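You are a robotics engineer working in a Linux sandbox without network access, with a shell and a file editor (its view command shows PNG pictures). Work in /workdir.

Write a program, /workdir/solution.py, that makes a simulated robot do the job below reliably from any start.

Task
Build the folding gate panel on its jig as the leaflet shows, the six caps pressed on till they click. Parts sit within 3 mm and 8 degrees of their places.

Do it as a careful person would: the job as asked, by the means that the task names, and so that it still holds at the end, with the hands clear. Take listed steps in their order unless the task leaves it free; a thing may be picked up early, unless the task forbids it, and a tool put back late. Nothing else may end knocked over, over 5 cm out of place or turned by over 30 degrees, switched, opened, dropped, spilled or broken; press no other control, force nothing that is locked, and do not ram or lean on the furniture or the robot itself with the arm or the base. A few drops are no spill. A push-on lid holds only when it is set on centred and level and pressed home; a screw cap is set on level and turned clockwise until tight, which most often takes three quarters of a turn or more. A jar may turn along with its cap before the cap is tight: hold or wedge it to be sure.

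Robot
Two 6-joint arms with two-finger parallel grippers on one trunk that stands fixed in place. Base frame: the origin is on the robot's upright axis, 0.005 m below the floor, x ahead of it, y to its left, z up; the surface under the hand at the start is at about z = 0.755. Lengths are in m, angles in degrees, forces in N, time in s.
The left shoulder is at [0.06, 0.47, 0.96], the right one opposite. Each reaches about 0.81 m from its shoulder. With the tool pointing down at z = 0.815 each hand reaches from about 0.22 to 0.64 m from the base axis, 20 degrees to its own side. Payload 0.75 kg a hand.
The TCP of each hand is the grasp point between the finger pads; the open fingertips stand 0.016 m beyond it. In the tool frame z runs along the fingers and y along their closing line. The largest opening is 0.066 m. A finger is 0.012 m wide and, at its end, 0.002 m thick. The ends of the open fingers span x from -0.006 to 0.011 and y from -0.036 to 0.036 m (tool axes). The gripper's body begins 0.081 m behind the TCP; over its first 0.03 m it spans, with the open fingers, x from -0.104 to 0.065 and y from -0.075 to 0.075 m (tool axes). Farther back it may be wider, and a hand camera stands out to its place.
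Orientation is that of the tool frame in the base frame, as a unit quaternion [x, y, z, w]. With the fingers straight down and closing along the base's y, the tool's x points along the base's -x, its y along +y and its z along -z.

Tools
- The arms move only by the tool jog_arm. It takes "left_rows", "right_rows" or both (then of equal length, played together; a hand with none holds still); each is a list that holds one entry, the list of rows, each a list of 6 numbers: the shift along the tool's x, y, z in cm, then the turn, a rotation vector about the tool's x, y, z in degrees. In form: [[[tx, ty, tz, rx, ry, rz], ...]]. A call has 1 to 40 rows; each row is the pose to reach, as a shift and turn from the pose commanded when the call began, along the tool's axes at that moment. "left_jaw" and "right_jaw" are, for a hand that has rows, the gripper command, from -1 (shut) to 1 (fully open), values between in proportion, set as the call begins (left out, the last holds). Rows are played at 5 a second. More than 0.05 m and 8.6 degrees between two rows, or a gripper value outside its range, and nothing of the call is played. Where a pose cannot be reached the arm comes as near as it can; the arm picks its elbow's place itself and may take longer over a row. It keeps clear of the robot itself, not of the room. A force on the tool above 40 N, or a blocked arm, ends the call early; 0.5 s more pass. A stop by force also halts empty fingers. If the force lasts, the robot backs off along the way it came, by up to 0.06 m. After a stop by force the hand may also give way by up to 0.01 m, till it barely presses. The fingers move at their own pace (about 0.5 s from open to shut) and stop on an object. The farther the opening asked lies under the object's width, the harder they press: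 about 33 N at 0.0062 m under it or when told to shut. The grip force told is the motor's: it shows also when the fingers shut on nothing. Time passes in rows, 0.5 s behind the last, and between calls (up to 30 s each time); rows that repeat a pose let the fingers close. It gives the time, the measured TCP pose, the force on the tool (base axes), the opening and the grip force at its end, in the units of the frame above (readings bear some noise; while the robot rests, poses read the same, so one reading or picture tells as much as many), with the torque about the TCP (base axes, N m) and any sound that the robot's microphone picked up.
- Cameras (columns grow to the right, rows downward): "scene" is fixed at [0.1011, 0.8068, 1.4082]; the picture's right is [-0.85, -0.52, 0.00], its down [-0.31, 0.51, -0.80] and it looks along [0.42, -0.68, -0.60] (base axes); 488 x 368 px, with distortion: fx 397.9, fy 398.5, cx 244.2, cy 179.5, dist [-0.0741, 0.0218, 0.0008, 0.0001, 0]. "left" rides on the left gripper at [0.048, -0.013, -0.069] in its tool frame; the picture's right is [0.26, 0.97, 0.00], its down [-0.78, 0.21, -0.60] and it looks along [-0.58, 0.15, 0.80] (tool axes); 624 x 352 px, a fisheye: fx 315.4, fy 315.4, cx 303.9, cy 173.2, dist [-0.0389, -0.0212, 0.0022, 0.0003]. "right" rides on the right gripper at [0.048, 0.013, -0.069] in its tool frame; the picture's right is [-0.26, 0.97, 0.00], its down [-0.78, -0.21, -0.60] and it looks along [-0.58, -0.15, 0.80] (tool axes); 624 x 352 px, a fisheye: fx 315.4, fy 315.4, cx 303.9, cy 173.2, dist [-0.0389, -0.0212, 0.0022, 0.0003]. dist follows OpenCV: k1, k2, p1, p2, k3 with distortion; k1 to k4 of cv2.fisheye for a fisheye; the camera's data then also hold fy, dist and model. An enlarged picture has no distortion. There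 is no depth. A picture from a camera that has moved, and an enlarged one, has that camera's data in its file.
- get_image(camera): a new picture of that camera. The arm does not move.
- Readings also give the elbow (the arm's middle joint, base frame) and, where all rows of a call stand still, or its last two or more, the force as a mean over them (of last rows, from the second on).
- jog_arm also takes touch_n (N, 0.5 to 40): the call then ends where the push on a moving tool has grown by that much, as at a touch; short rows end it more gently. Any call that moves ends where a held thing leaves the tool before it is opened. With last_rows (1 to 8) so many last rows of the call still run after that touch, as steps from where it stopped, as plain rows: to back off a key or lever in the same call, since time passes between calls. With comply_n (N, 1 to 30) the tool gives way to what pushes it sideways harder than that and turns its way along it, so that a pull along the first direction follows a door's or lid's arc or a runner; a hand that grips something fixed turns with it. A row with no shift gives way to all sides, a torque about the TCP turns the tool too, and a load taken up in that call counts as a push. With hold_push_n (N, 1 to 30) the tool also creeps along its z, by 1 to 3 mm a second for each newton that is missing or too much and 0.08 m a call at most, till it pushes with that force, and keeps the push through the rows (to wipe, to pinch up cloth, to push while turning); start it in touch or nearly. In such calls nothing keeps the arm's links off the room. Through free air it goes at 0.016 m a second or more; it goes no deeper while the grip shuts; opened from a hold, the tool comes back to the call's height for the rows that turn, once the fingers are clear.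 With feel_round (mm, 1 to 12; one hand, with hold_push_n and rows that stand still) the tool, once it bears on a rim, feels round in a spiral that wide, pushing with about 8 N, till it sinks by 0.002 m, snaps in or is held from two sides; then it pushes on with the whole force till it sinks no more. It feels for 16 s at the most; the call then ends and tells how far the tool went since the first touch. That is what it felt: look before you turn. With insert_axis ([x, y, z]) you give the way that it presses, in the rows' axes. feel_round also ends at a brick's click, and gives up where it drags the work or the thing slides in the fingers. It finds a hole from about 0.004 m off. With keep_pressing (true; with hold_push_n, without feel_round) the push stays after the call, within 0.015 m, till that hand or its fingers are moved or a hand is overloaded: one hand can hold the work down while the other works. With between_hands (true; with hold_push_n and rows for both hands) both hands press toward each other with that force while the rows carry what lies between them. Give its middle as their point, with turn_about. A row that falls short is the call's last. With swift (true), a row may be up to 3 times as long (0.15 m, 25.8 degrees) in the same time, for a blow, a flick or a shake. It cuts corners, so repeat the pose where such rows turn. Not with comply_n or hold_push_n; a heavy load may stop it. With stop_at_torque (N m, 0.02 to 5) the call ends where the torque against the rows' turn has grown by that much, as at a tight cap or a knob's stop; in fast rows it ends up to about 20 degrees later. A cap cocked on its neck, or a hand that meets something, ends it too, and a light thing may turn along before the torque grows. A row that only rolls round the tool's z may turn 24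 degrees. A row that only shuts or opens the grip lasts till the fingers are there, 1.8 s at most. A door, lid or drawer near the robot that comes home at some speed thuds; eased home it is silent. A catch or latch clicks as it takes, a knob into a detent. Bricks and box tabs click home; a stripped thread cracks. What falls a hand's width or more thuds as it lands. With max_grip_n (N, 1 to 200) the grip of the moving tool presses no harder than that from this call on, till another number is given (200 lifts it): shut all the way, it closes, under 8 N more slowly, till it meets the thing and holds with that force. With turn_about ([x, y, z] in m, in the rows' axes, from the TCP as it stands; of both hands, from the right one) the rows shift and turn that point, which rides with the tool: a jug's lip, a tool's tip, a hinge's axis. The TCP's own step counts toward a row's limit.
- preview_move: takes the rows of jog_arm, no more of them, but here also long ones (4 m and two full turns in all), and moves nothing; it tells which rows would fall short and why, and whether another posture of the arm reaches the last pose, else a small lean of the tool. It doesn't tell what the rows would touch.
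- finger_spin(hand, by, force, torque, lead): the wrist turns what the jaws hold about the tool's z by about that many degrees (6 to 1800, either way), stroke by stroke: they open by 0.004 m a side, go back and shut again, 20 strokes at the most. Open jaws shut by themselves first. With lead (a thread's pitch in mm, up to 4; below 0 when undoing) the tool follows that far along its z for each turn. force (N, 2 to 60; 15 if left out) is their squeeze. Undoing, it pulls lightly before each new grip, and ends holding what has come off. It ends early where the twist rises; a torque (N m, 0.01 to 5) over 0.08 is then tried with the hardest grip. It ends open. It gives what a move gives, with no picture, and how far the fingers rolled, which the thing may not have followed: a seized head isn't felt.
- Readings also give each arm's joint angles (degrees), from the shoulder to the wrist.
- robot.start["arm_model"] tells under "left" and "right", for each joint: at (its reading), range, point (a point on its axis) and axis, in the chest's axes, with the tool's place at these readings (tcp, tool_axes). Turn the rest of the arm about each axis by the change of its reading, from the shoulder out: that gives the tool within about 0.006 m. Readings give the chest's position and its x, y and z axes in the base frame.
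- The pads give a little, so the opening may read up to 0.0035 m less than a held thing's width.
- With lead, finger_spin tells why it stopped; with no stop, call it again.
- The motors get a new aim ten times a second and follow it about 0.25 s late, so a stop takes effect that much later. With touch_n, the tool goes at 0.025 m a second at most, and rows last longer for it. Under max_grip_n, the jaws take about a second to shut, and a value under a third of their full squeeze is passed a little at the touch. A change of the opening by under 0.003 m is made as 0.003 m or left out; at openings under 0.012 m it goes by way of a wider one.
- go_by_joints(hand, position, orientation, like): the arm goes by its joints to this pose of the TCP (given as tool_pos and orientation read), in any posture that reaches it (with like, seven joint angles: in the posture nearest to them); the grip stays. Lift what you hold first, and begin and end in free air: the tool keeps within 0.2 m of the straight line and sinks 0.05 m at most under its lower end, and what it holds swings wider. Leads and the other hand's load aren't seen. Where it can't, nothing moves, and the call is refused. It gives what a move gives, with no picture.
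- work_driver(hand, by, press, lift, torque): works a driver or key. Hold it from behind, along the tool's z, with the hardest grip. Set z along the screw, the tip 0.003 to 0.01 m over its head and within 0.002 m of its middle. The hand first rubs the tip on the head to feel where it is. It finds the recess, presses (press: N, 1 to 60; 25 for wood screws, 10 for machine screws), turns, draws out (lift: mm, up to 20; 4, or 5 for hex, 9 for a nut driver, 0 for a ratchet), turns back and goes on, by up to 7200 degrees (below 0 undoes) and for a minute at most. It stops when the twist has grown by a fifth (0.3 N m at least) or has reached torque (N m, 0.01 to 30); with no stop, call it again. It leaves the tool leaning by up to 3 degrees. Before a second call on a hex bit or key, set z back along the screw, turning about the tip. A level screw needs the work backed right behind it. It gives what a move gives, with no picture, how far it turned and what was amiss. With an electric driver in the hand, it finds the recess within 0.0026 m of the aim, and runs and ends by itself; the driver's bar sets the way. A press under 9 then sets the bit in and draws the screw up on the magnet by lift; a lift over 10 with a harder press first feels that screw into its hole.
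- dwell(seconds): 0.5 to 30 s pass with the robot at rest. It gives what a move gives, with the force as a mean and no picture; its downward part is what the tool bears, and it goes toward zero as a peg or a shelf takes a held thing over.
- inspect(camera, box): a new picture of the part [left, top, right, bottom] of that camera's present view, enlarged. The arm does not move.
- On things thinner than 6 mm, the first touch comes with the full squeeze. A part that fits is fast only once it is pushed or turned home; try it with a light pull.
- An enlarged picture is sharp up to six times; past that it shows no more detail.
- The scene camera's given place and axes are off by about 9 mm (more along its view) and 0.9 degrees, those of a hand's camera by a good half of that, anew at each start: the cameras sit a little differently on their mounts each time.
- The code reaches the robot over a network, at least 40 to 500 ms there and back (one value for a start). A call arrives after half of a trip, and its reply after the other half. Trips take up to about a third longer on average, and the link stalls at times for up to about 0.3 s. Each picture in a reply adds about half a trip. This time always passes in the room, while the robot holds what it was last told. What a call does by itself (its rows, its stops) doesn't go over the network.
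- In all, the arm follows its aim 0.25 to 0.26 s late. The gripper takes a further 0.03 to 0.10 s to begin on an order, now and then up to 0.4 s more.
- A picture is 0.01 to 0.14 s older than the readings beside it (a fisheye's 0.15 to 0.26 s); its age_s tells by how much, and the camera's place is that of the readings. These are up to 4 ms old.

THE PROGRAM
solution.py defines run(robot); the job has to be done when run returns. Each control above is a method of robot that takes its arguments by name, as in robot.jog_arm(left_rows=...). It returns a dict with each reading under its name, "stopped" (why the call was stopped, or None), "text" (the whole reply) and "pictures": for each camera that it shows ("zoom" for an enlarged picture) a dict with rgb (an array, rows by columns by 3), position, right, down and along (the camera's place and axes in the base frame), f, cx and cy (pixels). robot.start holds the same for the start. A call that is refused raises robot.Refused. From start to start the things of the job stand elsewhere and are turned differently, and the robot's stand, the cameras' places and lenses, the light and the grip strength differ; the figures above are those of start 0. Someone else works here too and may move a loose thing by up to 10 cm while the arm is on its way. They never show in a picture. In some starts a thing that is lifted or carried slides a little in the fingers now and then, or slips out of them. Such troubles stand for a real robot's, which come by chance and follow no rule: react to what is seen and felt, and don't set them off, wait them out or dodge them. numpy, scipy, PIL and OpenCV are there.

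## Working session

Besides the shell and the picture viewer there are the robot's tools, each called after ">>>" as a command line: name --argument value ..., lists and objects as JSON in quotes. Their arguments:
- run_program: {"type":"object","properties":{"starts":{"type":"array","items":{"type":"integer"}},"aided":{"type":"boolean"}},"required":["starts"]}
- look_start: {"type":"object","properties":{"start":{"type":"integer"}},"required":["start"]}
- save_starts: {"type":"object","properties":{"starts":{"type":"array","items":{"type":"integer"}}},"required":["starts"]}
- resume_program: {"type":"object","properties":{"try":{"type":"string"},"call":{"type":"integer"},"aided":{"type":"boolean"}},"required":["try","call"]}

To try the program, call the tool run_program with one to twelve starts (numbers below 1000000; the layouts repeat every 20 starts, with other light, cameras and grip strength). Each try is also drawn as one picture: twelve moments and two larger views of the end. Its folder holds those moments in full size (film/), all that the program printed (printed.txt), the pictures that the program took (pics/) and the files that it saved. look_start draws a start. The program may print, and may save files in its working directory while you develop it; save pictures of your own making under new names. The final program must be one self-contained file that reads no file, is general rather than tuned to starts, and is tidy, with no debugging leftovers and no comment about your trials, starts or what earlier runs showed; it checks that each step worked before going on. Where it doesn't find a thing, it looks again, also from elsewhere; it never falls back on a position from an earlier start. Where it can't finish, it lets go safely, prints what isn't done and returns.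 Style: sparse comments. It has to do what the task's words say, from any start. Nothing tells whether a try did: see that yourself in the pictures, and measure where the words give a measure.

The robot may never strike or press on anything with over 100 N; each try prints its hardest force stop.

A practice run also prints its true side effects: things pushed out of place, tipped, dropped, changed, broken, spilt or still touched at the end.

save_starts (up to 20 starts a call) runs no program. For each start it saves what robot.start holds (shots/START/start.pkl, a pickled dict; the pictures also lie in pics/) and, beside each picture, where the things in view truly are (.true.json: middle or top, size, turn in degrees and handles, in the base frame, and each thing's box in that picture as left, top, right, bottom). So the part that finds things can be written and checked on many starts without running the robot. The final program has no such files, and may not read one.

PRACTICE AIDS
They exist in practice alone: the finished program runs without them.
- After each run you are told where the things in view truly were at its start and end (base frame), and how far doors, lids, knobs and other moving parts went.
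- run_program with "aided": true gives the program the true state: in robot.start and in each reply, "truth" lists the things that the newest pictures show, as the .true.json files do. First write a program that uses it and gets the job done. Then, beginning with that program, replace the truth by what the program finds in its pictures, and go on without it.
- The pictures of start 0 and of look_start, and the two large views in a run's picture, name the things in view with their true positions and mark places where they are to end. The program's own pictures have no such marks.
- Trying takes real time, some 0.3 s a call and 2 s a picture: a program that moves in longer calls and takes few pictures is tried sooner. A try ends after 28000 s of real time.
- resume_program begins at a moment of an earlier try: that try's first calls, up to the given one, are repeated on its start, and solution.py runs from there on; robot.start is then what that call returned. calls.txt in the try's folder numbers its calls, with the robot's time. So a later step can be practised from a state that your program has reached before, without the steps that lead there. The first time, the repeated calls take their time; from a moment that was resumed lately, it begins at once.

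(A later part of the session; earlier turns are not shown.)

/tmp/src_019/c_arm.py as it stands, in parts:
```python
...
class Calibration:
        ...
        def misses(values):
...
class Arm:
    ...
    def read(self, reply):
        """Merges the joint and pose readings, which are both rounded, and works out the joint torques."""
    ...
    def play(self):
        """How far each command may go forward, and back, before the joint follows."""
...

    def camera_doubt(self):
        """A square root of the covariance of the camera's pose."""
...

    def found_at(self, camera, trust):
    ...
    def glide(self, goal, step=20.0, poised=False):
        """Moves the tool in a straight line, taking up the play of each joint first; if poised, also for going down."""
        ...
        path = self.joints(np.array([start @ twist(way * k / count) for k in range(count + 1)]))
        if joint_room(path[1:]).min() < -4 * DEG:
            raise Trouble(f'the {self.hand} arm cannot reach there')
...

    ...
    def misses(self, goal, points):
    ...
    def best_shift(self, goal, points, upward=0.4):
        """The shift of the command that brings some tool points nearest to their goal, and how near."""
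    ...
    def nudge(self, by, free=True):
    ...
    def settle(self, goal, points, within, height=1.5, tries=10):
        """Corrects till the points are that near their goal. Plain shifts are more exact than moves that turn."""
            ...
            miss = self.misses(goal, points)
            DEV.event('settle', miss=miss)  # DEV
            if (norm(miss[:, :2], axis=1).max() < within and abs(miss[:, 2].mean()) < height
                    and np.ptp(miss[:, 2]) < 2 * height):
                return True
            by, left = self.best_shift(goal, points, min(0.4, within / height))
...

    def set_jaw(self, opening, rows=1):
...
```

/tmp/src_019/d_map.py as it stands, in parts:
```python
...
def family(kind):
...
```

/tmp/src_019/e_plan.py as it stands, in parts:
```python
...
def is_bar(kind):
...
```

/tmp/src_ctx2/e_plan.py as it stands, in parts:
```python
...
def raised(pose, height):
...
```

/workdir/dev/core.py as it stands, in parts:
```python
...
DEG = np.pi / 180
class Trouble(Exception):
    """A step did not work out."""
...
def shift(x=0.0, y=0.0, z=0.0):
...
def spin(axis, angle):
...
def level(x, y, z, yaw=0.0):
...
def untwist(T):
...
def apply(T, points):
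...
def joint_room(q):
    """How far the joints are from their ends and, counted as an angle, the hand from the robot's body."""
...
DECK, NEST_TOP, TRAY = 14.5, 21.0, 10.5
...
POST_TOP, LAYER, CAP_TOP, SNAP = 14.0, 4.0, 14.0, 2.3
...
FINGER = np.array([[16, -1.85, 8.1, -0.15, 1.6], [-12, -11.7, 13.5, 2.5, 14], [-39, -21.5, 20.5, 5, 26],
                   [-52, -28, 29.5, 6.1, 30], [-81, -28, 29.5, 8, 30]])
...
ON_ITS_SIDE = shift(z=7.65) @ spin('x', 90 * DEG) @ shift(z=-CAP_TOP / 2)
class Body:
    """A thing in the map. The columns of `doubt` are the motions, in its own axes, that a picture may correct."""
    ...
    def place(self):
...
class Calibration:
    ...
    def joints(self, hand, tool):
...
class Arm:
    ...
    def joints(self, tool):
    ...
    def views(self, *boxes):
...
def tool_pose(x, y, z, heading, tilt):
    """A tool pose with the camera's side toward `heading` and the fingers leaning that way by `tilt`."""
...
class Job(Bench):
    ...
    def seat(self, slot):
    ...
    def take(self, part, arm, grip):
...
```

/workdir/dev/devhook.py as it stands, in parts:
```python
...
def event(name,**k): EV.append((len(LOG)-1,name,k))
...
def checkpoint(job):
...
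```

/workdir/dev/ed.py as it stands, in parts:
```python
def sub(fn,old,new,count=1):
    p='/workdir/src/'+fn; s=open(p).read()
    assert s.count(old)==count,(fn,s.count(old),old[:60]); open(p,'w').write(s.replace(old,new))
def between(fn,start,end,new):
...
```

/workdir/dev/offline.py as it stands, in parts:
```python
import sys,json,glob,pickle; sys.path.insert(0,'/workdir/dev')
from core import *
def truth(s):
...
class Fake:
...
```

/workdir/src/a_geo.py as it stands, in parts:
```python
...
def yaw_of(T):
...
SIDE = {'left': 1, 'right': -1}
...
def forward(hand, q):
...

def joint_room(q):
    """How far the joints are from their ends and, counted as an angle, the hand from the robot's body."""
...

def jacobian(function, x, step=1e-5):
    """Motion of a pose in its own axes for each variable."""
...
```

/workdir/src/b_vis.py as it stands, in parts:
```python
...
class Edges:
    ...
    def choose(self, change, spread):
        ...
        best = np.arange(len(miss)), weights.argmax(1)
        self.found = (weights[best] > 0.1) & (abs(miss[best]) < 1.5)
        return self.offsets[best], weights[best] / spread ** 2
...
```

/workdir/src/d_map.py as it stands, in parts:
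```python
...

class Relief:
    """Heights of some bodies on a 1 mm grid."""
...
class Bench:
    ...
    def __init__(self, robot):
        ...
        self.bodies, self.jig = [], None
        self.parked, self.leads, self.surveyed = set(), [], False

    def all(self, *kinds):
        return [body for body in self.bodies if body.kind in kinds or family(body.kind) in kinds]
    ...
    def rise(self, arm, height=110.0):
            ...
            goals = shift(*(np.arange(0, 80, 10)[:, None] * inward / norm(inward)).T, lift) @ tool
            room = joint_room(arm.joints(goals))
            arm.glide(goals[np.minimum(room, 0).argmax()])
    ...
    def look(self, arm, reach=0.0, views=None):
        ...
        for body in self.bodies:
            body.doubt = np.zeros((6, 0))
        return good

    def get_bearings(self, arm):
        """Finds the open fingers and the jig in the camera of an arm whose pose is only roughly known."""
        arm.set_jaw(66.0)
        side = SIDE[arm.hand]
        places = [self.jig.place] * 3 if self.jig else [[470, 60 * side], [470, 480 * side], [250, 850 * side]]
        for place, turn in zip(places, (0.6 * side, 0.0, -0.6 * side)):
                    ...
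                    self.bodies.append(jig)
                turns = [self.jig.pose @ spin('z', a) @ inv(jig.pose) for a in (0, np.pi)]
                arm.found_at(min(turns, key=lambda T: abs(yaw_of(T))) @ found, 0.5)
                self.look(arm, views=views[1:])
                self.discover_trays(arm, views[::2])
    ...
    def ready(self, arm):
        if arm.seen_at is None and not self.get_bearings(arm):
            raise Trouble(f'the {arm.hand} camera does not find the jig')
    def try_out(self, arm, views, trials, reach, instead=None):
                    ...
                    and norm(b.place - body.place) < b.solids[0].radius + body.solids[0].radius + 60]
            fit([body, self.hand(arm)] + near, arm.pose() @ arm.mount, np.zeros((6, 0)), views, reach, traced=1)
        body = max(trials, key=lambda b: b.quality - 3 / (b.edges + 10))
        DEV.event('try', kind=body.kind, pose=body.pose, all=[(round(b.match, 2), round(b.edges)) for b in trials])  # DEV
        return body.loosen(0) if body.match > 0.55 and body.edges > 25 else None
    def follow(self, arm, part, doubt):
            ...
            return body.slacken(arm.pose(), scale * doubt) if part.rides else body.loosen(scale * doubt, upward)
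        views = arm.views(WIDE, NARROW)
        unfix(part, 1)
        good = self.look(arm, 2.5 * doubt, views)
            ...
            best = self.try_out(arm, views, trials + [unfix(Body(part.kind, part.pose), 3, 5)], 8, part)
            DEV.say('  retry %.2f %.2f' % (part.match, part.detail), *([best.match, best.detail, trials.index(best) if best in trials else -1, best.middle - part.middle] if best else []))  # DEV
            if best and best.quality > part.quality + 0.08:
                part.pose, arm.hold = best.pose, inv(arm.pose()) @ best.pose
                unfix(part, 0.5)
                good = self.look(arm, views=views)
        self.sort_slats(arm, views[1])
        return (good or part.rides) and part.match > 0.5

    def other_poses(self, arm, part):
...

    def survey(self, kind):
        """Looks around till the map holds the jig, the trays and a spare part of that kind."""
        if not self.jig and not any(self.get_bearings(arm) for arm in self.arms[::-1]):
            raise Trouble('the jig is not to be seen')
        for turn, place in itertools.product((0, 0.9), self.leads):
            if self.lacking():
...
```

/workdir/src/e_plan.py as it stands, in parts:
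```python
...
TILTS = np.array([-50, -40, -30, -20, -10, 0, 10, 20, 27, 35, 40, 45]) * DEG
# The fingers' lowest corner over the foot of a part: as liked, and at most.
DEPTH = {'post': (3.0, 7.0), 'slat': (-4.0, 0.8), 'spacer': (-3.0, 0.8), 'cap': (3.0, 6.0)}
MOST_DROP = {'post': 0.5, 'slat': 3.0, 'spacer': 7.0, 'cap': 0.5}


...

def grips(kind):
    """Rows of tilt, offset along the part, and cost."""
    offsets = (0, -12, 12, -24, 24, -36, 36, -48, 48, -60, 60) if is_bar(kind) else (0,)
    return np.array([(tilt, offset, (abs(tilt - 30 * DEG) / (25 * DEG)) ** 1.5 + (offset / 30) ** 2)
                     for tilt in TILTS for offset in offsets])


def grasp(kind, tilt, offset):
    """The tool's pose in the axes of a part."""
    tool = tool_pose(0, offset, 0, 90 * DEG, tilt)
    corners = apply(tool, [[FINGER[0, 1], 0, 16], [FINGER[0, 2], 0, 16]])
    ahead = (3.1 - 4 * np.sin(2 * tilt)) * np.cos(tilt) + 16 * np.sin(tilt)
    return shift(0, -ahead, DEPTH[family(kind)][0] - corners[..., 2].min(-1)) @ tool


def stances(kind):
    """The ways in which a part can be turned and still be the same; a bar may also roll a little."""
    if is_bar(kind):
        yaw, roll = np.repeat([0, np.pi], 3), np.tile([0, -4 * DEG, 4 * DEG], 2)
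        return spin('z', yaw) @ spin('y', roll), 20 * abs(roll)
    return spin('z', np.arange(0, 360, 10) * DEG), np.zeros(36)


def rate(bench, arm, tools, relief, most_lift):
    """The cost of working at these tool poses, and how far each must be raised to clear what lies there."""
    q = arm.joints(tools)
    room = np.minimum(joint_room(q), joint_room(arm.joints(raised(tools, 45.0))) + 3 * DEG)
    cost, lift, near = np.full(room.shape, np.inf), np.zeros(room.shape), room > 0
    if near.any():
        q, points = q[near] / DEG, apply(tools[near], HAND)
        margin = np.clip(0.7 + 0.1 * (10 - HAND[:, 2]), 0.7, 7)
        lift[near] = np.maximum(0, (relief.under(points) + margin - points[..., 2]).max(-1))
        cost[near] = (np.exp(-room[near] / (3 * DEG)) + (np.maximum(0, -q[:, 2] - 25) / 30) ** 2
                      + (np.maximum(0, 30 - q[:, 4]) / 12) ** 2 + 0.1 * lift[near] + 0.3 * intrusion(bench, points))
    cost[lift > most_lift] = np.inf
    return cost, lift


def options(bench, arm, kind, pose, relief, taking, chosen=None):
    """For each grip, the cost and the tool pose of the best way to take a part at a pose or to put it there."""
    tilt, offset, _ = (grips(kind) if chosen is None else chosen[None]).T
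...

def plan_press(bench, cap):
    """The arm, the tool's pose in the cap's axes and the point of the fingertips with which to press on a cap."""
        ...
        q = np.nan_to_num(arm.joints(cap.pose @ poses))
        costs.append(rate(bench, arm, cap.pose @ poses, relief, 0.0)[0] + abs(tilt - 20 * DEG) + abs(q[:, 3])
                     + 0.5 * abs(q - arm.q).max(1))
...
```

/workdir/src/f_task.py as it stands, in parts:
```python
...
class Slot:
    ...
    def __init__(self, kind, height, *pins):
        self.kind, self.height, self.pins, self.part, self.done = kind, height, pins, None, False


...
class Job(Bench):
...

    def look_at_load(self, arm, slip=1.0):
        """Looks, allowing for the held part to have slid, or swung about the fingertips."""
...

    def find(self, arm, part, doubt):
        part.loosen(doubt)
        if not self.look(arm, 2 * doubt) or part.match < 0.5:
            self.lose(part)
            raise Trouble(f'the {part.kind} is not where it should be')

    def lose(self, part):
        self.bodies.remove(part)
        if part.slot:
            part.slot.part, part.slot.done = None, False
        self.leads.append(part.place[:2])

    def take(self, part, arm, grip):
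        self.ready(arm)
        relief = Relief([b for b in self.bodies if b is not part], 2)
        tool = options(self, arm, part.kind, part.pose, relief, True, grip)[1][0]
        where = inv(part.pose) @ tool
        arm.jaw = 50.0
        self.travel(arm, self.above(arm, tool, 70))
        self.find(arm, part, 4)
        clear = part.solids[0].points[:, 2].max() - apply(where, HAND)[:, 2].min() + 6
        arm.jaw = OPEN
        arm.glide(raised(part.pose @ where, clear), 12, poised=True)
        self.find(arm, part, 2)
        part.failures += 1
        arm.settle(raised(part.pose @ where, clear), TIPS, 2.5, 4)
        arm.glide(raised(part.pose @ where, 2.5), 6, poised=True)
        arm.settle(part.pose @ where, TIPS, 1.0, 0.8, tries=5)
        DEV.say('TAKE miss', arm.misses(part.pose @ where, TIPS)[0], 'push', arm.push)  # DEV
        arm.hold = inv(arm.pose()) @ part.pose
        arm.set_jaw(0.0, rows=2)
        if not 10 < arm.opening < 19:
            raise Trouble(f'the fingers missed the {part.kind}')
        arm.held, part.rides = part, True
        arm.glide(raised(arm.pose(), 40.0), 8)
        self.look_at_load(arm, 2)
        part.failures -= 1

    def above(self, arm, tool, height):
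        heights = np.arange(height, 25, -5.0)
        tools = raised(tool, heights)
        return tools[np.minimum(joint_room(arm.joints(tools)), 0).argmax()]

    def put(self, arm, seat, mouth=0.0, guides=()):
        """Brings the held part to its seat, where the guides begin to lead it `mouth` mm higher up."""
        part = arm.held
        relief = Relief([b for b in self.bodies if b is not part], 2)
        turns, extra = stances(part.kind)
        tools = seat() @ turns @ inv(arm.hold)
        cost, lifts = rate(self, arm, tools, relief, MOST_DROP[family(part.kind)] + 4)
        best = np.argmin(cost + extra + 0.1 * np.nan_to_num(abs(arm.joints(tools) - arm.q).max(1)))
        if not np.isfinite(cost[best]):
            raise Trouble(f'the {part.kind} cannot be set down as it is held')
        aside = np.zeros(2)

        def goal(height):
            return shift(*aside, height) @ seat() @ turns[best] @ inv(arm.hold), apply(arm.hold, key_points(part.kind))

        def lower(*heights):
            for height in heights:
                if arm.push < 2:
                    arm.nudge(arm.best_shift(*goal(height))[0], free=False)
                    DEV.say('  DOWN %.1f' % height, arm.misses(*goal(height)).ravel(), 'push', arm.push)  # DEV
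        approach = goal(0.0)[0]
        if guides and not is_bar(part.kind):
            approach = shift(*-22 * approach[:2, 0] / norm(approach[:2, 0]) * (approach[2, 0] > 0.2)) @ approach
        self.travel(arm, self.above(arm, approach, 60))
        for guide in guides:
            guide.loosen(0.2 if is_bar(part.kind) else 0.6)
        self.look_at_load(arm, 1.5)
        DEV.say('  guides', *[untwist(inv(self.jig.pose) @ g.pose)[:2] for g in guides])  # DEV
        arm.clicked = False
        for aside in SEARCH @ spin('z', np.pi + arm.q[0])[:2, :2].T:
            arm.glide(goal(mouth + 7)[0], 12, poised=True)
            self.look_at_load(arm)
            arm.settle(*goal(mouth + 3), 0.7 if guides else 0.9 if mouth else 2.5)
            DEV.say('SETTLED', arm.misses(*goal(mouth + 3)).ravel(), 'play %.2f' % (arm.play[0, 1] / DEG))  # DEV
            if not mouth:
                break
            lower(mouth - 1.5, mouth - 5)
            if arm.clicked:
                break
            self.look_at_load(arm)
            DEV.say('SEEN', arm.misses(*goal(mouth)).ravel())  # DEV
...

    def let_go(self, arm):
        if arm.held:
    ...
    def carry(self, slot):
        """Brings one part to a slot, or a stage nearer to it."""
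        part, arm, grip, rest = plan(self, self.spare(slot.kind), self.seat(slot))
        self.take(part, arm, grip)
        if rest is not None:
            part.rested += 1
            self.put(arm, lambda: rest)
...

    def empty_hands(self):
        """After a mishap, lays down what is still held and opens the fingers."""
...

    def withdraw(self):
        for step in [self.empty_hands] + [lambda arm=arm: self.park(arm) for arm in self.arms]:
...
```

View /tmp/l.png

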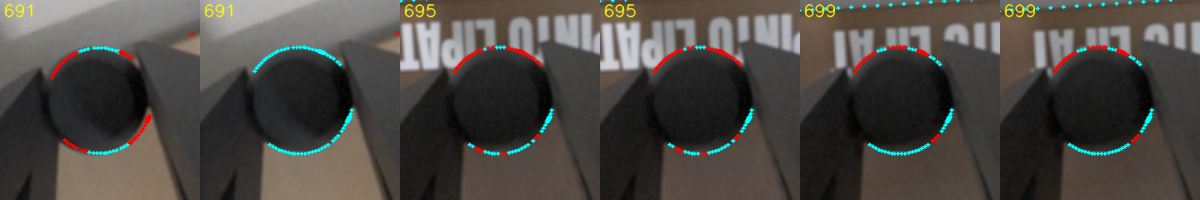

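```bash
cd /workdir && cat > /tmp/e3.py <<'E'
import sys; sys.path.insert(0,'/workdir/dev')
from ed import *
sub('b_vis.py','(abs(miss[best]) < 1.5)','(abs(miss[best]) < np.maximum(1.5, 0.4 * self.view.f / self.points[:, 2]))')
sub('b_vis.py','''        self.found = (weights[best] > 0.1) & (abs(miss[best]) < np.maximum(1.5, 0.4 * self.view.f / self.points[:, 2]))
''','''        allowed = np.maximum(1.5, 0.4 * self.view.f / self.points[:, 2])
        self.found = (weights[best] > 0.1) & (abs(miss[best]) < allowed)
''')
sub('d_map.py','''            fit([body, self.hand(arm)] + near, arm.pose() @ arm.mount, np.zeros((6, 0)), views, reach, traced=1)
''','''            fit([body, self.hand(arm)] + near, arm.pose() @ arm.mount, np.zeros((6, 0)), views,
                np.clip(3 * abs(body.doubt).max(), 1.5, reach), traced=1)
''')
between('d_map.py','        views = arm.views(WIDE, NARROW)\n        unfix','            DEV.say(\'  retry','''        views, before = arm.views(WIDE, NARROW), arm.pose() @ arm.hold if part.rides else part.pose
        unfix(part, 1)
        good = self.look(arm, 2.5 * doubt, views)
        if min(part.match, part.detail) < (0.59 if is_bar(part.kind) else 0.75):
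            trials = [unfix(Body(part.kind, before), 0.3), unfix(Body(part.kind, before), 3, 5)]
            trials += [unfix(Body(part.kind, pose), 2 / doubt) for pose in self.other_poses(arm, part)]
            best = self.try_out(arm, views, trials, 12, part)
''')
sub('d_map.py','''                unfix(part, 0.5)
                good = self.look(arm, views=views)
''','''                part.match, part.detail = best.match, best.detail
''')
between('e_plan.py','TILTS =','# The fingers',"""TILTS = np.array([-45, -35, -20, -10, 0, 10, 20, 27, 35, 40, 45]) * DEG
""")
sub('e_plan.py',"""MOST_DROP = {'post': 0.5, 'slat': 3.0, 'spacer': 7.0, 'cap': 0.5}
""","""MOST_DROP = {'post': 2.0, 'slat': 5.0, 'spacer': 7.0, 'cap': 1.5}
ROLLS = {'post': (4, 9, 14, 20), 'slat': (3, 7)}
""")
between('e_plan.py','def grips(','def plan_press','''def grips(kind):
    """Rows of tilt, offset along the part, and cost."""
    offsets = (0, -12, 12, -24, 24, -36, 36, -48, 48, -60, 60) if is_bar(kind) else (0,)
    rows = [(tilt, offset, (offset / 30) ** 2) for tilt in TILTS for offset in offsets]
    if kind == 'cap':
        rows += [(tilt, offset, offset / 4) for tilt in np.r_[TILTS - 90 * DEG, TILTS + 90 * DEG] for offset in (0, 3)]
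    return np.array(rows)


def grasp(kind, tilt, offset):
    """The tool's pose in the axes of a part. Steep tilts are for a cap that lies on its side."""
    tool = tool_pose(0, 0, 0, 90 * DEG, tilt)
    corners = apply(tool, [[FINGER[0, 1], 0, 16], [FINGER[0, 2], 0, 16]])
    ahead = (3.1 - 4 * np.sin(2 * tilt)) * np.cos(tilt) + 16 * np.sin(tilt)
    if is_bar(kind):
        return shift(0, offset - ahead, DEPTH[family(kind)][0] - corners[..., 2].min(-1)) @ tool
    return np.where((abs(tilt) > 46 * DEG)[:, None, None], shift(z=CAP_TOP / 2 + offset) @ tool @ shift(-3.1, 0, -13.3),
                    shift(0, -ahead, DEPTH[kind][0] + offset - corners[..., 2].min(-1)) @ tool)


def stances(kind):
    """The ways in which a part can be turned and still be the same, with their costs; a bar may also roll a little."""
    if is_bar(kind):
        rolls = np.multiply(ROLLS[family(kind)], DEG)
        yaw, roll = [g.ravel() for g in np.meshgrid([0, np.pi], np.r_[0, rolls, -rolls])]
        return spin('z', yaw) @ spin('y', roll), 6 * abs(roll) / rolls[-1]
    return spin('z', np.arange(0, 360, 10) * DEG), np.zeros(36)


def rate(bench, arm, tools, relief, most_lift, sight=0.5):
    """The cost of working at these tool poses, and how far each must be raised to clear what lies there."""
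    cost, lift = np.full(tools.shape[:-2], np.inf), np.zeros(tools.shape[:-2])
    near = (tools[..., 2, 2] < -0.6) & (abs(tools[..., 2, 1]) < 0.4)
    q = arm.joints(tools[near])
    room = np.minimum(joint_room(q), joint_room(arm.joints(raised(tools[near], 45.0))) + 3 * DEG) + bench.daring
    near[near], q, room = room > 0, q[room > 0] / DEG, room[room > 0]
    if near.any():
        points = apply(tools[near], HAND)
        margin = np.clip(0.7 + 0.1 * (10 - HAND[:, 2]), 0.7, 7)
        lift[near] = np.maximum(0, (relief.under(points) + margin - points[..., 2]).max(-1))
        aslant = abs(np.arcsin(tools[near][:, 2, 0]) - 30 * DEG) / (25 * DEG)
        cost[near] = (np.exp(-room / (3 * DEG)) + (np.maximum(0, -q[:, 2] - 25) / 30) ** 2
                      + (np.maximum(0, 30 - q[:, 4]) / 12) ** 2 + 0.1 * lift[near] + 0.3 * intrusion(bench, points)
                      + sight * aslant ** 1.5 + 3 * abs(tools[near][:, 2, 1]))
    cost[lift > most_lift] = np.inf
    return cost, lift


def options(bench, arm, kind, pose, relief, purpose, chosen):
    """For each grip, the cost and the tool pose of the best way to take, lay or fit a part at a pose."""
    turns, extra = stances(kind)
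    tools = pose @ turns @ grasp(kind, *chosen.T[:2])[:, None]
    most = np.ptp(DEPTH[family(kind)]) if purpose == 'take' else MOST_DROP[family(kind)]
    cost, lift = rate(bench, arm, tools, relief, most if pose[2, 2] > 0.7 else 0.5, 2.0 if purpose == 'fit' else 0.5)
    best = np.arange(len(tools)), (cost + extra).argmin(1)
    return (cost + extra)[best], raised(tools[best], lift[best])


def rests(bench, part):
    """Poses on the jig and the trays where a part can lie level for a while, to be taken anew."""
    others = [b for b in bench.bodies if b is not part]
    exact, wide = Relief(others), Relief(others, 14 if is_bar(part.kind) else 18)
    half = part.solids[0].points[:, 1].max()
    line = np.linspace(-half, half, 57) if is_bar(part.kind) else np.zeros(1)
    places = [(x, y, yaw * DEG) for x in np.linspace(-1, 1, 9) for y in np.linspace(-1, 1, 7)
              for yaw in np.arange(0, 180, 22.5 if is_bar(part.kind) else 180)]
    poses = []
    for board, (x, y, yaw) in itertools.product(bench.all('jig', 'tray'), places):
        pose = board.pose @ level(*(board.solids[0].points.max(0)[:2] - 25) * [x, y], 0, yaw)
        points = apply(pose, np.outer(line, [0, 1, 0]))
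        top = wide.under(points).max()
        borne = line[exact.under(points) > top - 0.5]
        flat = top < TABLE_Z + DECK + 1
        if len(borne) and (flat or family(part.kind) == 'slat' and top < TABLE_Z + DECK + 23) and (
                not is_bar(part.kind) or borne.min() < -40 and borne.max() > 40):
            poses.append(raised(pose, top - TABLE_Z))
    return poses


class Planner:
    """Weighs the ways to bring a part to a goal, at once or by laying it down and taking it anew."""

    def __init__(self, bench, part):
        self.bench, self.part, self.grips = bench, part, grips(part.kind)
        self.relief = Relief([b for b in bench.bodies if b is not part], 2)
        self.take = self.costs(part.pose, 'take') + part.failures + 3 * RELAY * part.toppled

    def costs(self, pose, purpose):
        """By arm and grip."""
        return self.grips[:, 2] / 2 + [options(self.bench, arm, self.part.kind, pose, self.relief, purpose, self.grips)[0]
                                       for arm in self.bench.arms]

    def best(self, last, stops):
        """The costs of the first carry, and its stop if any, given the costs of the last putting down."""
        total, rest = self.take + last, None
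        for pose in stops:
            first = self.take + self.costs(pose, 'lay') + (1 + self.part.rested) * RELAY
            if first.min() + last.min() < total.min():
                both = first + (self.costs(pose, 'take') + last).min()
                if both.min() < total.min():
                    total, rest = both, pose
        return total, rest

    def stand_up(self):
        """A cap that is let go leaning a little falls on to its foot."""
        spots = rests(self.bench, self.part)
        spots = np.concatenate([spot @ spin('z', np.arange(0, 360, 30) * DEG) for spot in spots[::len(spots) // 10 + 1]])
        upright = spots @ shift(z=3.0) @ spin('x', 20 * DEG)
        last = np.array([self.costs(pose, 'lay') for pose in upright])
        total, rest = self.best(last.min(0), spots @ ON_ITS_SIDE)
        return total, upright[last.reshape(len(last), -1)[:, total.argmin()].argmin()] if rest is None else rest


def plan(bench, parts, goal):
    """The next carry toward a goal: (part, arm, grip, where to lay it down on the way or None)."""
    planners = [Planner(bench, part) for part in parts]
    last = {planner: planner.costs(goal, 'fit') for planner in planners}
    planner = min(planners, key=lambda p: (p.take + last[p]).min())
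    total, rest = planner.take + last[planner], None
    handiest = min(planners, key=lambda p: p.take.min() + p.part.rested)
    if total.min() > handiest.take.min() + last[handiest].min() + RELAY:
        relay = (handiest.stand_up() if handiest.part.toppled else
                 handiest.best(last[handiest], rests(bench, handiest.part)))
        if relay[0].min() < total.min():
            planner, (total, rest) = handiest, relay
    if not np.isfinite(total.min()):
        bench.daring = min(bench.daring + 1.5 * DEG, 3 * DEG)
        raise Trouble(f'no arm can bring a {planner.part.kind} to its place')
    arm, grip = np.unravel_index(total.argmin(), total.shape)
    DEV.say('PLAN', planner.part.kind, bench.arms[arm].hand, 'tilt %.0f off %.0f cost' % (planner.grips[grip, 0] / DEG, planner.grips[grip, 1]), total.min(), '' if rest is None else 'rest %s' % untwist(inv(bench.jig.pose) @ rest)[[0, 1, 2, 5]])  # DEV
    return planner.part, bench.arms[arm], planner.grips[grip], rest


''')
sub('d_map.py','''self.parked, self.leads, self.surveyed = set(), [], False
''','''self.parked, self.leads, self.surveyed = set(), [], False
        self.daring = 0.0
''')
sub('e_plan.py','relief, 0.0)[0] + abs(tilt','relief, 0.0, 0.0)[0] + abs(tilt')
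E
python /tmp/e3.py && python dev/build.py && cat > dev/plansim.py <<'E'
import os; os.environ['OMP_NUM_THREADS']=os.environ['OPENBLAS_NUM_THREADS']='1'
import sys,time; sys.path.insert(0,'/workdir/dev')
from offline import *
def world(s,jitter=0):
    rng=np.random.default_rng(s); j=Job(Fake(s%20)); T=truth(s); C=j.arms[0].calibration; C.values=rng.normal(0,.8,len(C.values)); C.values[:4]=0
    t=[t for t in T if 'jig' in t['name']][0]; C.values[2]=(755-t['foot_top_z'][0]*1000)/12
    c=np.multiply(t['centre'],1000); W=level(c[0]+jitter*rng.uniform(-1,1),c[1]+jitter*rng.uniform(-2,2),0,jitter*rng.uniform(-.3,.3)*DEG)@shift(-c[0],-c[1])
    j.jig=Body('jig',W@level(*c[:2],TABLE_Z,t['yaw']*DEG)); j.bodies=[j.jig]
    for bar,small,z,zs in(('post','spacer',TRAY,20),('slat','cap',20.5,TRAY)):
        P=[x for x in T if x['name'].endswith(bar)]; F=level(*np.mean([x['centre'][:2] for x in P],0)*1000,TABLE_Z,P[0]['yaw']*DEG)
        sm=np.mean([x['centre'] for x in T if small in x['name']],0)*1000
        if apply(inv(F),sm)[0]<0: F=F@spin('z',np.pi)
        F=F@shift(31.5); j.bodies.append(Body(bar+' tray',W@F))
        j.bodies+=[Body(x['name'] if bar=='slat' else bar,W@level(*np.multiply(x['centre'][:2],1000),TABLE_Z+z,x['yaw']*DEG)) for x in P]
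        j.bodies+=[Body(small,W@F@shift(75,y,zs)) for y in(-90,-30,30,90)] if bar=='post' else [Body(small,W@F@shift(85+rng.uniform(-15,15),y+rng.uniform(-10,10),zs)) for y in np.linspace(-105,105,6)]
    if s%20 in(8,17) or s%7==0:
        b=min(j.all('cap'),key=lambda b:b.place[0]); y=np.sign(apply(inv(W@F),b.place)[1]); b.pose=W@F@level(85,y*132.5,0,0 if y<0 else np.pi)@ON_ITS_SIDE
    return j
def sim(s):
    j=world(s,JIT); S=[]; DEV.say=lambda *a:S.append(a); out=[]; t=time.process_time(); relays=0
    for slot in j.order() if hasattr(j,'order') else itertools.chain(*j.steps):
        for _ in range(8):
            try: part,arm,grip,rest=plan(j,j.spare(slot.kind),j.seat(slot))
            except Trouble: out.append('!'); continue
            if S[-1][4]>7: out.append('%s%s%.0f/%.0f=%.0f'%(slot.kind[:2],'^'*bool(part.toppled),grip[0]/DEG,grip[1],S[-1][4]))
            if rest is None: part.pose=j.seat(slot); part.slot=slot; slot.part=part; slot.done=True; break
            part.pose=rest if not .7<rest[2,2]<.99 else level(*rest[:3,3]-[0,0,3]); part.rested+=1; relays+=1
        else: out.append('FAIL '+slot.kind); break
        if slot.kind=='cap':
            try: plan_press(j,part)
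            except Trouble: out.append('NOPRESS')
    return '%d r%d %.0fs '%(s,relays,time.process_time()-t)+' '.join(out)
if __name__=='__main__':
    import multiprocessing
    JIT=float(sys.argv[1]); print('\n'.join(multiprocessing.Pool(2).map(sim,eval(sys.argv[2]),1)))
E
time python dev/plansim.py 0 "range(20)"
```

```text
0 r2 71s pl35/0=7 ! ! ! ! ! ! ! ! FAIL plain slat
1 r1 14s po40/-36=9 ! po35/-60=13 ri20/-36=19 pl-10/24=11 ca20/0=16 ! ca-10/0=13 ! ! ! ! ! ! ! ! FAIL cap
2 r5 39s 
3 r6 39s 
4 r4 30s sp-45/0=11
5 r2 15s 
6 r6 35s 
7 r4 27s ca^70/3=13
8 r4 29s ca^110/3=15 ca^70/0=11
9 r3 25s 
10 r4 29s 
11 r7 47s 
12 r3 19s 
13 r6 40s pl-10/36=7
14 r5 49s ca^70/3=13
15 r3 13s po45/-60=8
16 r4 27s 
17 r5 30s ca^110/3=15 ca^70/0=11
18 r4 28s 
19 r4 27s 
real	5m21.903s
user	10m27.252s
sys	0m6.402s
```

```bash
cd /workdir && cat > /tmp/t.py <<'E'
import sys; sys.path.insert(0,'/workdir/dev')
from plansim import *
np.set_printoptions(precision=0)
for s in (1,4):
    j=world(s)
    for step in j.steps[:5]:
        for slot in step:
            p=j.spare(slot.kind)[0]
            if slot.kind=='spacer':
                P=Planner(j,p); c=P.costs(j.seat(slot),'fit'); print(s,'spacer',j.seat(slot)[:2,3],c.min(1),P.grips[c.argmin(1),0]/DEG,'take',p.place,P.take.min(1),P.grips[P.take.argmin(1),0]/DEG)
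            p.pose=j.seat(slot); p.slot=slot; slot.part=p
    if s==1:
      for slot,p in zip(j.steps[5],j.spare('cap')):
        P=Planner(j,p); c=P.costs(j.seat(slot),'fit'); print(s,j.seat(slot)[:2,3],c.min(1),P.grips[c.argmin(1),0]/DEG,'take',p.place,P.take.min(1),P.grips[P.take.argmin(1),0]/DEG)
print([(t['name'][-6:],np.multiply(t['centre'][:2],1000)) for t in truth(1) if 'cap' in t['name'] or 'spacer' in t['name']])
E
python /tmp/t.py
```

```text
1 spacer [ 602. -650.] [inf  0.] [-45.  27.] take [ 626. -463.  775.] [inf  0.] [-45.  27.]
1 spacer [ 300. -648.] [inf  0.] [-45.  27.] take [ 670. -504.  775.] [inf  0.] [-45.  27.]
1 spacer [ 507. -509.] [inf  0.] [-45.  27.] take [ 714. -545.  775.] [inf  0.] [-45.  35.]
1 spacer [ 395. -789.] [inf  0.] [-45.  27.] take [ 758. -586.  775.] [inf  1.] [-45.  40.]
1 [ 507. -509.] [inf  0.] [-45.  27.] take [ 124. -873.  766.] [inf inf] [-45. -45.]
1 [ 602. -650.] [inf  0.] [-45.  27.] take [ 161. -897.  766.] [inf inf] [-45. -45.]
1 [ 403. -579.] [inf  0.] [-45.  27.] take [ 178. -938.  766.] [inf inf] [-45. -45.]
1 [ 499. -719.] [inf  0.] [-45.  27.] take [ 218. -959.  766.] [inf inf] [-45. -45.]
1 [ 300. -648.] [inf  0.] [-45.  27.] take [ 236. -979.  766.] [inf inf] [-45. -45.]
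1 [ 395. -789.] [inf  0.] [-45.  27.] take [  261. -1035.   766.] [inf 16.] [-45.  20.]
4 spacer [ 621. -308.] [inf  0.] [-45.  27.] take [476.  65. 775.] [0. 0.] [27. 35.]
4 spacer [ 369. -142.] [1. 0.] [35. 27.] take [530.  38. 775.] [0. 0.] [27. 40.]
4 spacer [ 618. -138.] [inf  0.] [-45.  27.] take [583.  10. 775.] [0. 1.] [40. 40.]
4 spacer [ 372. -312.] [inf  0.] [-45.  27.] take [637. -17. 775.] [inf  4.] [-45. -45.]
[('spacer', array([ 625., -465.])), ('spacer', array([ 669., -506.])), ('spacer', array([ 713., -546.])), ('spacer', array([ 757., -587.])), ('ss cap', array([ 137., -809.])), ('ss cap', array([ 109., -827.])), ('ss cap', array([ 195., -918.])), ('ss cap', array([ 206., -961.]))]
```

View /workdir/shots/1/pics/000_scene.png

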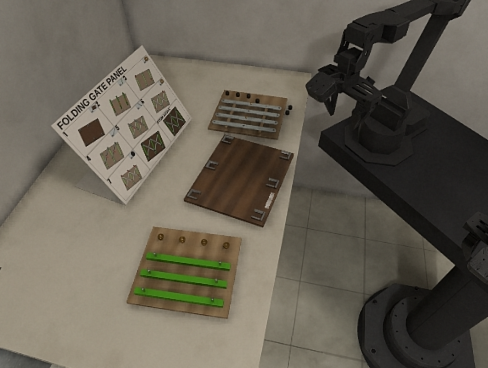

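```bash
cd /workdir && cat > /tmp/e4.py <<'E'
import sys,re; sys.path.insert(0,'/workdir/dev')
from ed import *
between('a_geo.py','def joint_room','def jacobian','''def joint_room(hand, q):
    """How far the joints are from their ends and, counted as an angle, the hand from the robot's body."""
    corners = apply(forward(hand, q), [[0, 0, 16], [-115, 0, -110], [65, 0, -90], [0, -75, -100], [0, 75, -100]])
    clear = np.minimum(norm((corners - SHOULDER[hand])[..., :2], axis=-1) - 100,
                       (corners * [1, SIDE[hand], 1] - [205, 640, 860]).max(-1))
    return np.nan_to_num(np.concatenate([q - JOINT_MIN, JOINT_MAX - q, clear / 200], -1), nan=-1.0).min(-1)


''')
for f in ('c_arm.py','d_map.py','e_plan.py','f_task.py'):
    p='/workdir/src/'+f; s=open(p).read()
    s=s.replace('joint_room(path','joint_room(self.hand, path').replace('joint_room(q)','joint_room(arm.hand, q)')
    s=s.replace('joint_room(arm.joints(goals))','arm.room(goals)').replace('joint_room(arm.joints(tools))','arm.room(tools)').replace('joint_room(arm.joints(raised(tools[near], 45.0)))','arm.room(raised(tools[near], 45.0))')
    open(p,'w').write(s)
sub('c_arm.py','''    def camera_doubt(''','''    def room(self, tool):
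        return joint_room(self.hand, self.joints(tool))

    def camera_doubt(''')
sub('c_arm.py','''            DEV.event('settle', miss=miss)  # DEV
''','''            DEV.event('settle', miss=miss)  # DEV
            if self.push > 4:
                break
''')
sub('d_map.py','''        self.daring = 0.0
''','''        self.daring, self.misfits = 0.0, 0
''')
sub('d_map.py','''            body.doubt = np.zeros((6, 0))
        return good
''','''            body.doubt = np.zeros((6, 0))
        shaky = [board for board in self.all('jig', 'tray') if board.edges > 150 and board.match < 0.3]
        self.misfits = self.misfits + 1 if shaky or not good else 0
        return good
''')
sub('d_map.py','''    def survey(self, kind):''','''    def start_afresh(self):
        """Maps the table anew, for when the pictures no longer fit the map. What is fitted stays on the jig."""
        jig, bodies = self.jig, self.bodies
        self.bodies, self.jig, self.misfits = [], None, 0
        if not any(self.get_bearings(arm, jig) for arm in self.arms[::-1]):
            self.bodies, self.jig = bodies, jig
            raise Trouble('the jig is not to be seen')
        self.surveyed = False
        for body in bodies:
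            if body.slot:
                body.pose = motion(jig, self.jig) @ body.pose
                self.bodies.append(body)

    def survey(self, kind):''')
sub('d_map.py','''        if not self.jig and not any(self.get_bearings(arm) for arm in self.arms[::-1]):
            raise Trouble('the jig is not to be seen')
''','''        if not self.jig or self.misfits > 2:
            self.start_afresh()
''')
sub('d_map.py','def get_bearings(self, arm):','def get_bearings(self, arm, last_seen):')
sub('d_map.py','places = [self.jig.place] * 3 if self.jig else','places = [last_seen.place] * 3 if last_seen else')
sub('d_map.py','not self.get_bearings(arm):','not self.get_bearings(arm, self.jig):')
sub('d_map.py','''                turns = [self.jig.pose @ spin('z', a) @ inv(jig.pose) for a in (0, np.pi)]
                arm.found_at(min(turns, key=lambda T: abs(yaw_of(T))) @ found, 0.5)
''','''                arm.found_at(motion(jig, self.jig) @ found, 0.5)
''')
sub('d_map.py','''class Relief:''','''def motion(jig, other):
    """From one pose of the jig to another, the short way round."""
    return min([other.pose @ spin('z', a) @ inv(jig.pose) for a in (0, np.pi)], key=lambda T: abs(yaw_of(T)))


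class Relief:''')

between('f_task.py','    def look_at_load(','    def lose(','''    def find(self, arm, part, doubt):
        before = part.pose
        if not self.follow(arm, part, doubt):
            if not part.slot or self.misfits == 0:
                self.lose(part)
            raise Trouble(f'the {part.kind} is not where it should be')
        if norm(untwist(inv(before) @ part.pose)[3:]) > 20 * DEG:
            raise Trouble(f'the {part.kind} lies another way round')

''')
between('f_task.py','    def take(','    def above(','''    def take(self, part, arm, grip):
        kind, relief = part.kind, Relief([b for b in self.bodies if b is not part], 2)
        tool = options(self, arm, kind, part.pose, relief, 'take', grip[None])[1][0]
        where = inv(part.pose) @ tool
        arm.jaw = 50.0
        self.travel(arm, self.above(arm, tool, 70))
        self.find(arm, part, 4)
        clear = apply(part.pose, part.solids[0].points)[:, 2].max() - apply(part.pose @ where, HAND)[:, 2].min() + 6
        arm.jaw = OPEN
        arm.glide(raised(part.pose @ where, clear), 12, poised=True)
        self.find(arm, part, 2)
        if part.kind != kind:
            raise Trouble('the slat is of the other sort')
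        part.failures += 1
        arm.settle(raised(part.pose @ where, clear), TIPS, 2.5, 4)
        arm.glide(raised(part.pose @ where, 2.5), 6, poised=True)
        arm.settle(part.pose @ where, TIPS, 1.0, 0.8, tries=5)
        DEV.say('TAKE miss', arm.misses(part.pose @ where, TIPS)[0], 'push', arm.push)  # DEV
        arm.hold = inv(arm.pose()) @ part.pose
        arm.set_jaw(0.0, rows=2)
        if not 10 < arm.opening < 19:
            self.lose(part)
            raise Trouble(f'the fingers missed the {kind}')
        arm.held, part.rides = part, True
        arm.hold = shift(y=-apply(arm.hold, part.solids[0].middle)[1]) @ arm.hold
        arm.glide(raised(arm.pose(), 40.0), 8)
        if not self.follow(arm, part, 2):
            raise Trouble(f'the {kind} is not to be made out in the fingers')
        part.failures -= 1

''')
between('f_task.py','    def put(','    def let_go(','''    def put(self, arm, seat, mouth=0.0, guides=()):
        """Brings the held part to its seat, where the guides begin to lead it `mouth` mm higher up."""
        part = arm.held
        relief = Relief([b for b in self.bodies if b is not part], 2)
        turns, extra = stances(part.kind)
        tools = seat() @ turns @ inv(arm.hold)
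        cost, lifts = rate(self, arm, tools, relief, MOST_DROP[family(part.kind)] + 4, spare=2 * DEG)
        best = np.argmin(cost + extra + 0.1 * np.nan_to_num(abs(arm.joints(tools) - arm.q).max(1)))
        if not np.isfinite(cost[best]):
            raise Trouble(f'the {part.kind} cannot be set down as it is held')
        aside = np.zeros(2)

        def goal(height):
            return shift(*aside, height) @ seat() @ turns[best] @ inv(arm.hold), apply(arm.hold, key_points(part.kind))

        def lower(*heights):
            for height in heights:
                if arm.push < 2:
                    arm.nudge(arm.best_shift(*goal(height))[0], free=False)
                    DEV.say('  DOWN %.1f' % height, arm.misses(*goal(height)).ravel(), 'push', arm.push)  # DEV
        approach = goal(0.0)[0]
        if guides and not is_bar(part.kind):
            approach = shift(*-22 * approach[:2, 0] / norm(approach[:2, 0]) * (approach[2, 0] > 0.2)) @ approach
        self.travel(arm, self.above(arm, approach, 60))
        for guide in guides:
            guide.loosen(0.2 if is_bar(part.kind) else 0.6)
        self.follow(arm, part, 1.5)
        if self.misfits:
            raise Trouble('the jig is not where it should be')
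        DEV.say('  guides', *[untwist(inv(self.jig.pose) @ g.pose)[:2] for g in guides])  # DEV
        arm.clicked, lengthways = False, 0.0
        for aim in SEARCH @ spin('z', np.pi + arm.q[0])[:2, :2].T:
            aside, top = aim + lengthways, max(mouth, lifts[best])
            arm.glide(goal(top + 7)[0], 12, poised=True)
            self.follow(arm, part, 1)
            arm.settle(*goal(top + 3), 0.7 if guides else 0.9 if mouth else 2.5)
            DEV.say('SETTLED', arm.misses(*goal(top + 3)).ravel(), 'play %.2f' % (arm.play[0, 1] / DEG))  # DEV
            if not mouth:
                break
            lower(mouth - 1.5, mouth - 5)
            if arm.clicked:
                break
            self.follow(arm, part, 1)
            heights = arm.misses(*goal(mouth))[:, 2]
            DEV.say('SEEN', arm.misses(*goal(mouth)).ravel())  # DEV
            if heights.max() < -2.3:
                break
            if not guides and np.ptp(heights) > 2:
                lengthways = lengthways + 1.8 * np.sign(heights[0] - heights[1]) * part.pose[:2, 1]
            arm.glide(raised(arm.pose(), 6.0), 6)
        else:
            raise Trouble(f'the {part.kind} does not go on')
        proud = SNAP * (part.kind == 'cap' and mouth > 0)
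        lowest = lifts[best] + proud
        lower(*np.arange(lowest - 0.5, max(mouth - 7, lowest), 6)[::-1])
        self.let_go(arm)
        self.check(arm, part, raised(seat(), proud), mouth > 0, guides)

    def check(self, arm, part, pose, fitted, guides):
        """Sees how a part lies that has just been let go."""
        leaning = 0.7 < pose[2, 2] < 0.99
        part.pose = level(*pose[:2, 3], pose[2, 3] - LEANING[2, 3]) if leaning else pose
        if not fitted:
            return self.find(arm, part, 2)
        part.loosen(1.5, 3 if is_bar(part.kind) else 0)
        for guide in guides:
            guide.loosen(0.4)
        good = self.look(arm, 4)
        off = apply(inv(pose) @ part.pose, key_points(part.kind)) - key_points(part.kind)
        DEV.say('PUT %.2f/%.0f' % (part.match, part.edges), off.ravel())  # DEV
        if not good or part.match < 0.5:
            self.lose(part)
        if part not in self.bodies or max(abs(off[:, :2]).max(), off[:, 2].max()) > 3.5:
            raise Trouble(f'the {part.kind} does not lie as it should')
        part.pose = level(*part.place[:2], pose[2, 3], yaw_of(part.pose))

''')
sub('f_task.py','''        self.take(part, arm, grip)
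''','''        self.take(part, arm, grip)
''')
sub('f_task.py','''        part, arm, grip, rest = plan(self, self.spare(slot.kind), self.seat(slot))
''','''        part, arm, grip, rest = plan(self, self.spare(slot.kind), self.seat(slot))
        if arm.seen_at is None:
            return self.ready(arm)
''')
between('f_task.py','    def empty_hands(','    def withdraw(','''    def lay_down(self, arm):
        """Gets rid of a part after a mishap: at a free place, or else on what lies under it."""
        part = arm.held
        part.failures += 1
        relief = Relief([b for b in self.bodies if b is not part], 2)
        try:
            self.rise(arm)
            tools = stances(part.kind)[0] @ inv(arm.hold)
            poses = [pose @ attitude for pose in rests(self, part) for attitude in attitudes(part.kind)]
            rest = min(poses, default=part.pose, key=lambda pose: rate(self, arm, pose @ tools, relief, 4)[0].min()
                       + norm(pose[:3, 3] - part.place) / 200)
            self.put(arm, lambda: rest)
        finally:
            if arm.held and arm.opening > 8:
                points = apply(arm.pose(), np.r_[HAND, apply(arm.hold, part.solids[0].points)])
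                arm.glide(raised(arm.pose(), 1 + (relief.under(points) - points[:, 2]).max()), 8)
                self.let_go(arm)
                self.lose(part)

    def empty_hands(self):
        for arm in self.arms:
            part = arm.held
            if part and arm.opening > 8:
                self.lay_down(arm)
            elif arm.jaw < 50:
                if part:
                    part.pose = arm.pose() @ arm.hold
                    self.lose(part)
                self.let_go(arm)

    def next_slot(self, step):
        """The far places come first, while there is still room to lay parts down on the way."""
        tray = next(self.all(tray)[0] for tray in TRAYS if step[0].kind in STOCK[tray])
        shoulder = SHOULDER[self.nearest_arm(tray.place).hand]
        return max([slot for slot in step if not slot.done],
                   key=lambda slot: (-(slot.failures // 3), bool(slot.part), norm(self.seat(slot)[:3, 3] - shoulder)))

    def fill(self, step):
        kind = step[0].kind
        for _ in range(10 + 5 * len(step)):
            slot = None
            try:
                self.empty_hands()
                if not any(slot.part and not slot.done for slot in step):
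                    self.survey(kind)
                DEV.checkpoint(self)  # DEV
                slot = self.next_slot(step)
                if slot.part:
                    self.press_home(slot)
                else:
                    self.carry(slot)
            except Trouble as trouble:
                print(f'Trying again: {trouble}.')
                DEV.say('TROUBLE', trouble)  # DEV
                if slot:
                    slot.failures += 1
            if all(slot.done for slot in step):
                return
        raise Trouble(f'a {kind} could not be fitted')

    def build(self):
        for step in self.steps:
            if not all(slot.done for slot in step):  # DEV
                self.fill(step)  # DEV
            continue  # DEV
            self.fill(step)

''')
sub('f_task.py','''        self.kind, self.height, self.pins, self.part, self.done = kind, height, pins, None, False
''','''        self.kind, self.height, self.pins = kind, height, pins
        self.part, self.done, self.failures = None, False, 0
''')
sub('e_plan.py','most_lift, sight=0.5):','most_lift, sight=0.5, spare=0.0):')
sub('e_plan.py',''' + 3 * DEG) + bench.daring
''',''' + 3 * DEG) + bench.daring + spare
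''')
sub('e_plan.py','bench.daring = min(bench.daring + 1.5 * DEG, 3 * DEG)','bench.daring = 2 * DEG')
sub('e_plan.py',"""ROLLS =""","""# A cap that is let go leaning like this falls on to its foot.
LEANING = shift(z=3.0) @ spin('x', 20 * DEG)
HEADINGS = spin('z', np.arange(0, 360, 30) * DEG)
ROLLS =""")
between('e_plan.py','        """A cap that is let go leaning a little','        last = np.array([self.costs','''        """The same for setting a cap upright that lies on its side."""
        spots = rests(self.bench, self.part)
        spots = np.concatenate([spot @ HEADINGS for spot in spots[::len(spots) // 10 + 1]])
        upright = spots @ LEANING
''')
sub('e_plan.py','''class Planner:''','''def attitudes(kind):
    return [np.eye(4)] + list(HEADINGS[::3] @ ON_ITS_SIDE if kind == 'cap' else [])


class Planner:''')
sub('d_map.py','''        return (good or part.rides) and part.match > 0.5
''','''        DEV.say('  %s %.2f %.2f/%d w %.0f' % ('load' if part.rides else 'part', part.match, part.detail, part.edges, arm.opening), untwist(inv(DEV_hold) @ arm.hold if part.rides else inv(before) @ part.pose) / [1, 1, 1, DEG, DEG, DEG])  # DEV
        return (good or part.rides) and part.match > 0.5
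''')
sub('d_map.py','''        unfix(part, 1)
''','''        unfix(part, 1)
        DEV_hold = arm.hold  # DEV
''')
E
python /tmp/e4.py && python dev/build.py && python - <<'E'
s=open('/workdir/dev/plansim.py').read()
s=s.replace("for slot in j.order() if hasattr(j,'order') else itertools.chain(*j.steps):","for slot in (j.next_slot(step) for step in j.steps for _ in step):")
open('/workdir/dev/plansim.py','w').write(s)
E
time python dev/plansim.py 0 "[0,1,20,21,35,55,24,22]"
```

```text
0 r5 25s pl27/0=8 ca^-45/0=11
1 r1 10s ! po35/-60=15
20 r5 24s pl27/0=8
21 r1 4s po40/-36=11 ca^70/3=12
35 r4 16s po40/-60=9 ca^70/3=13
55 r3 14s po45/-60=8
24 r3 30s po35/0=7 !
22 r5 32s sp40/0=7
real	1m21.224s
user	2m34.106s
sys	0m1.704s
```

```bash
cd /workdir && python dev/build.py dev && python -m pyflakes dev/core.py 2>&1 | head
```

```text
python3.13: No module named pyflakes
```

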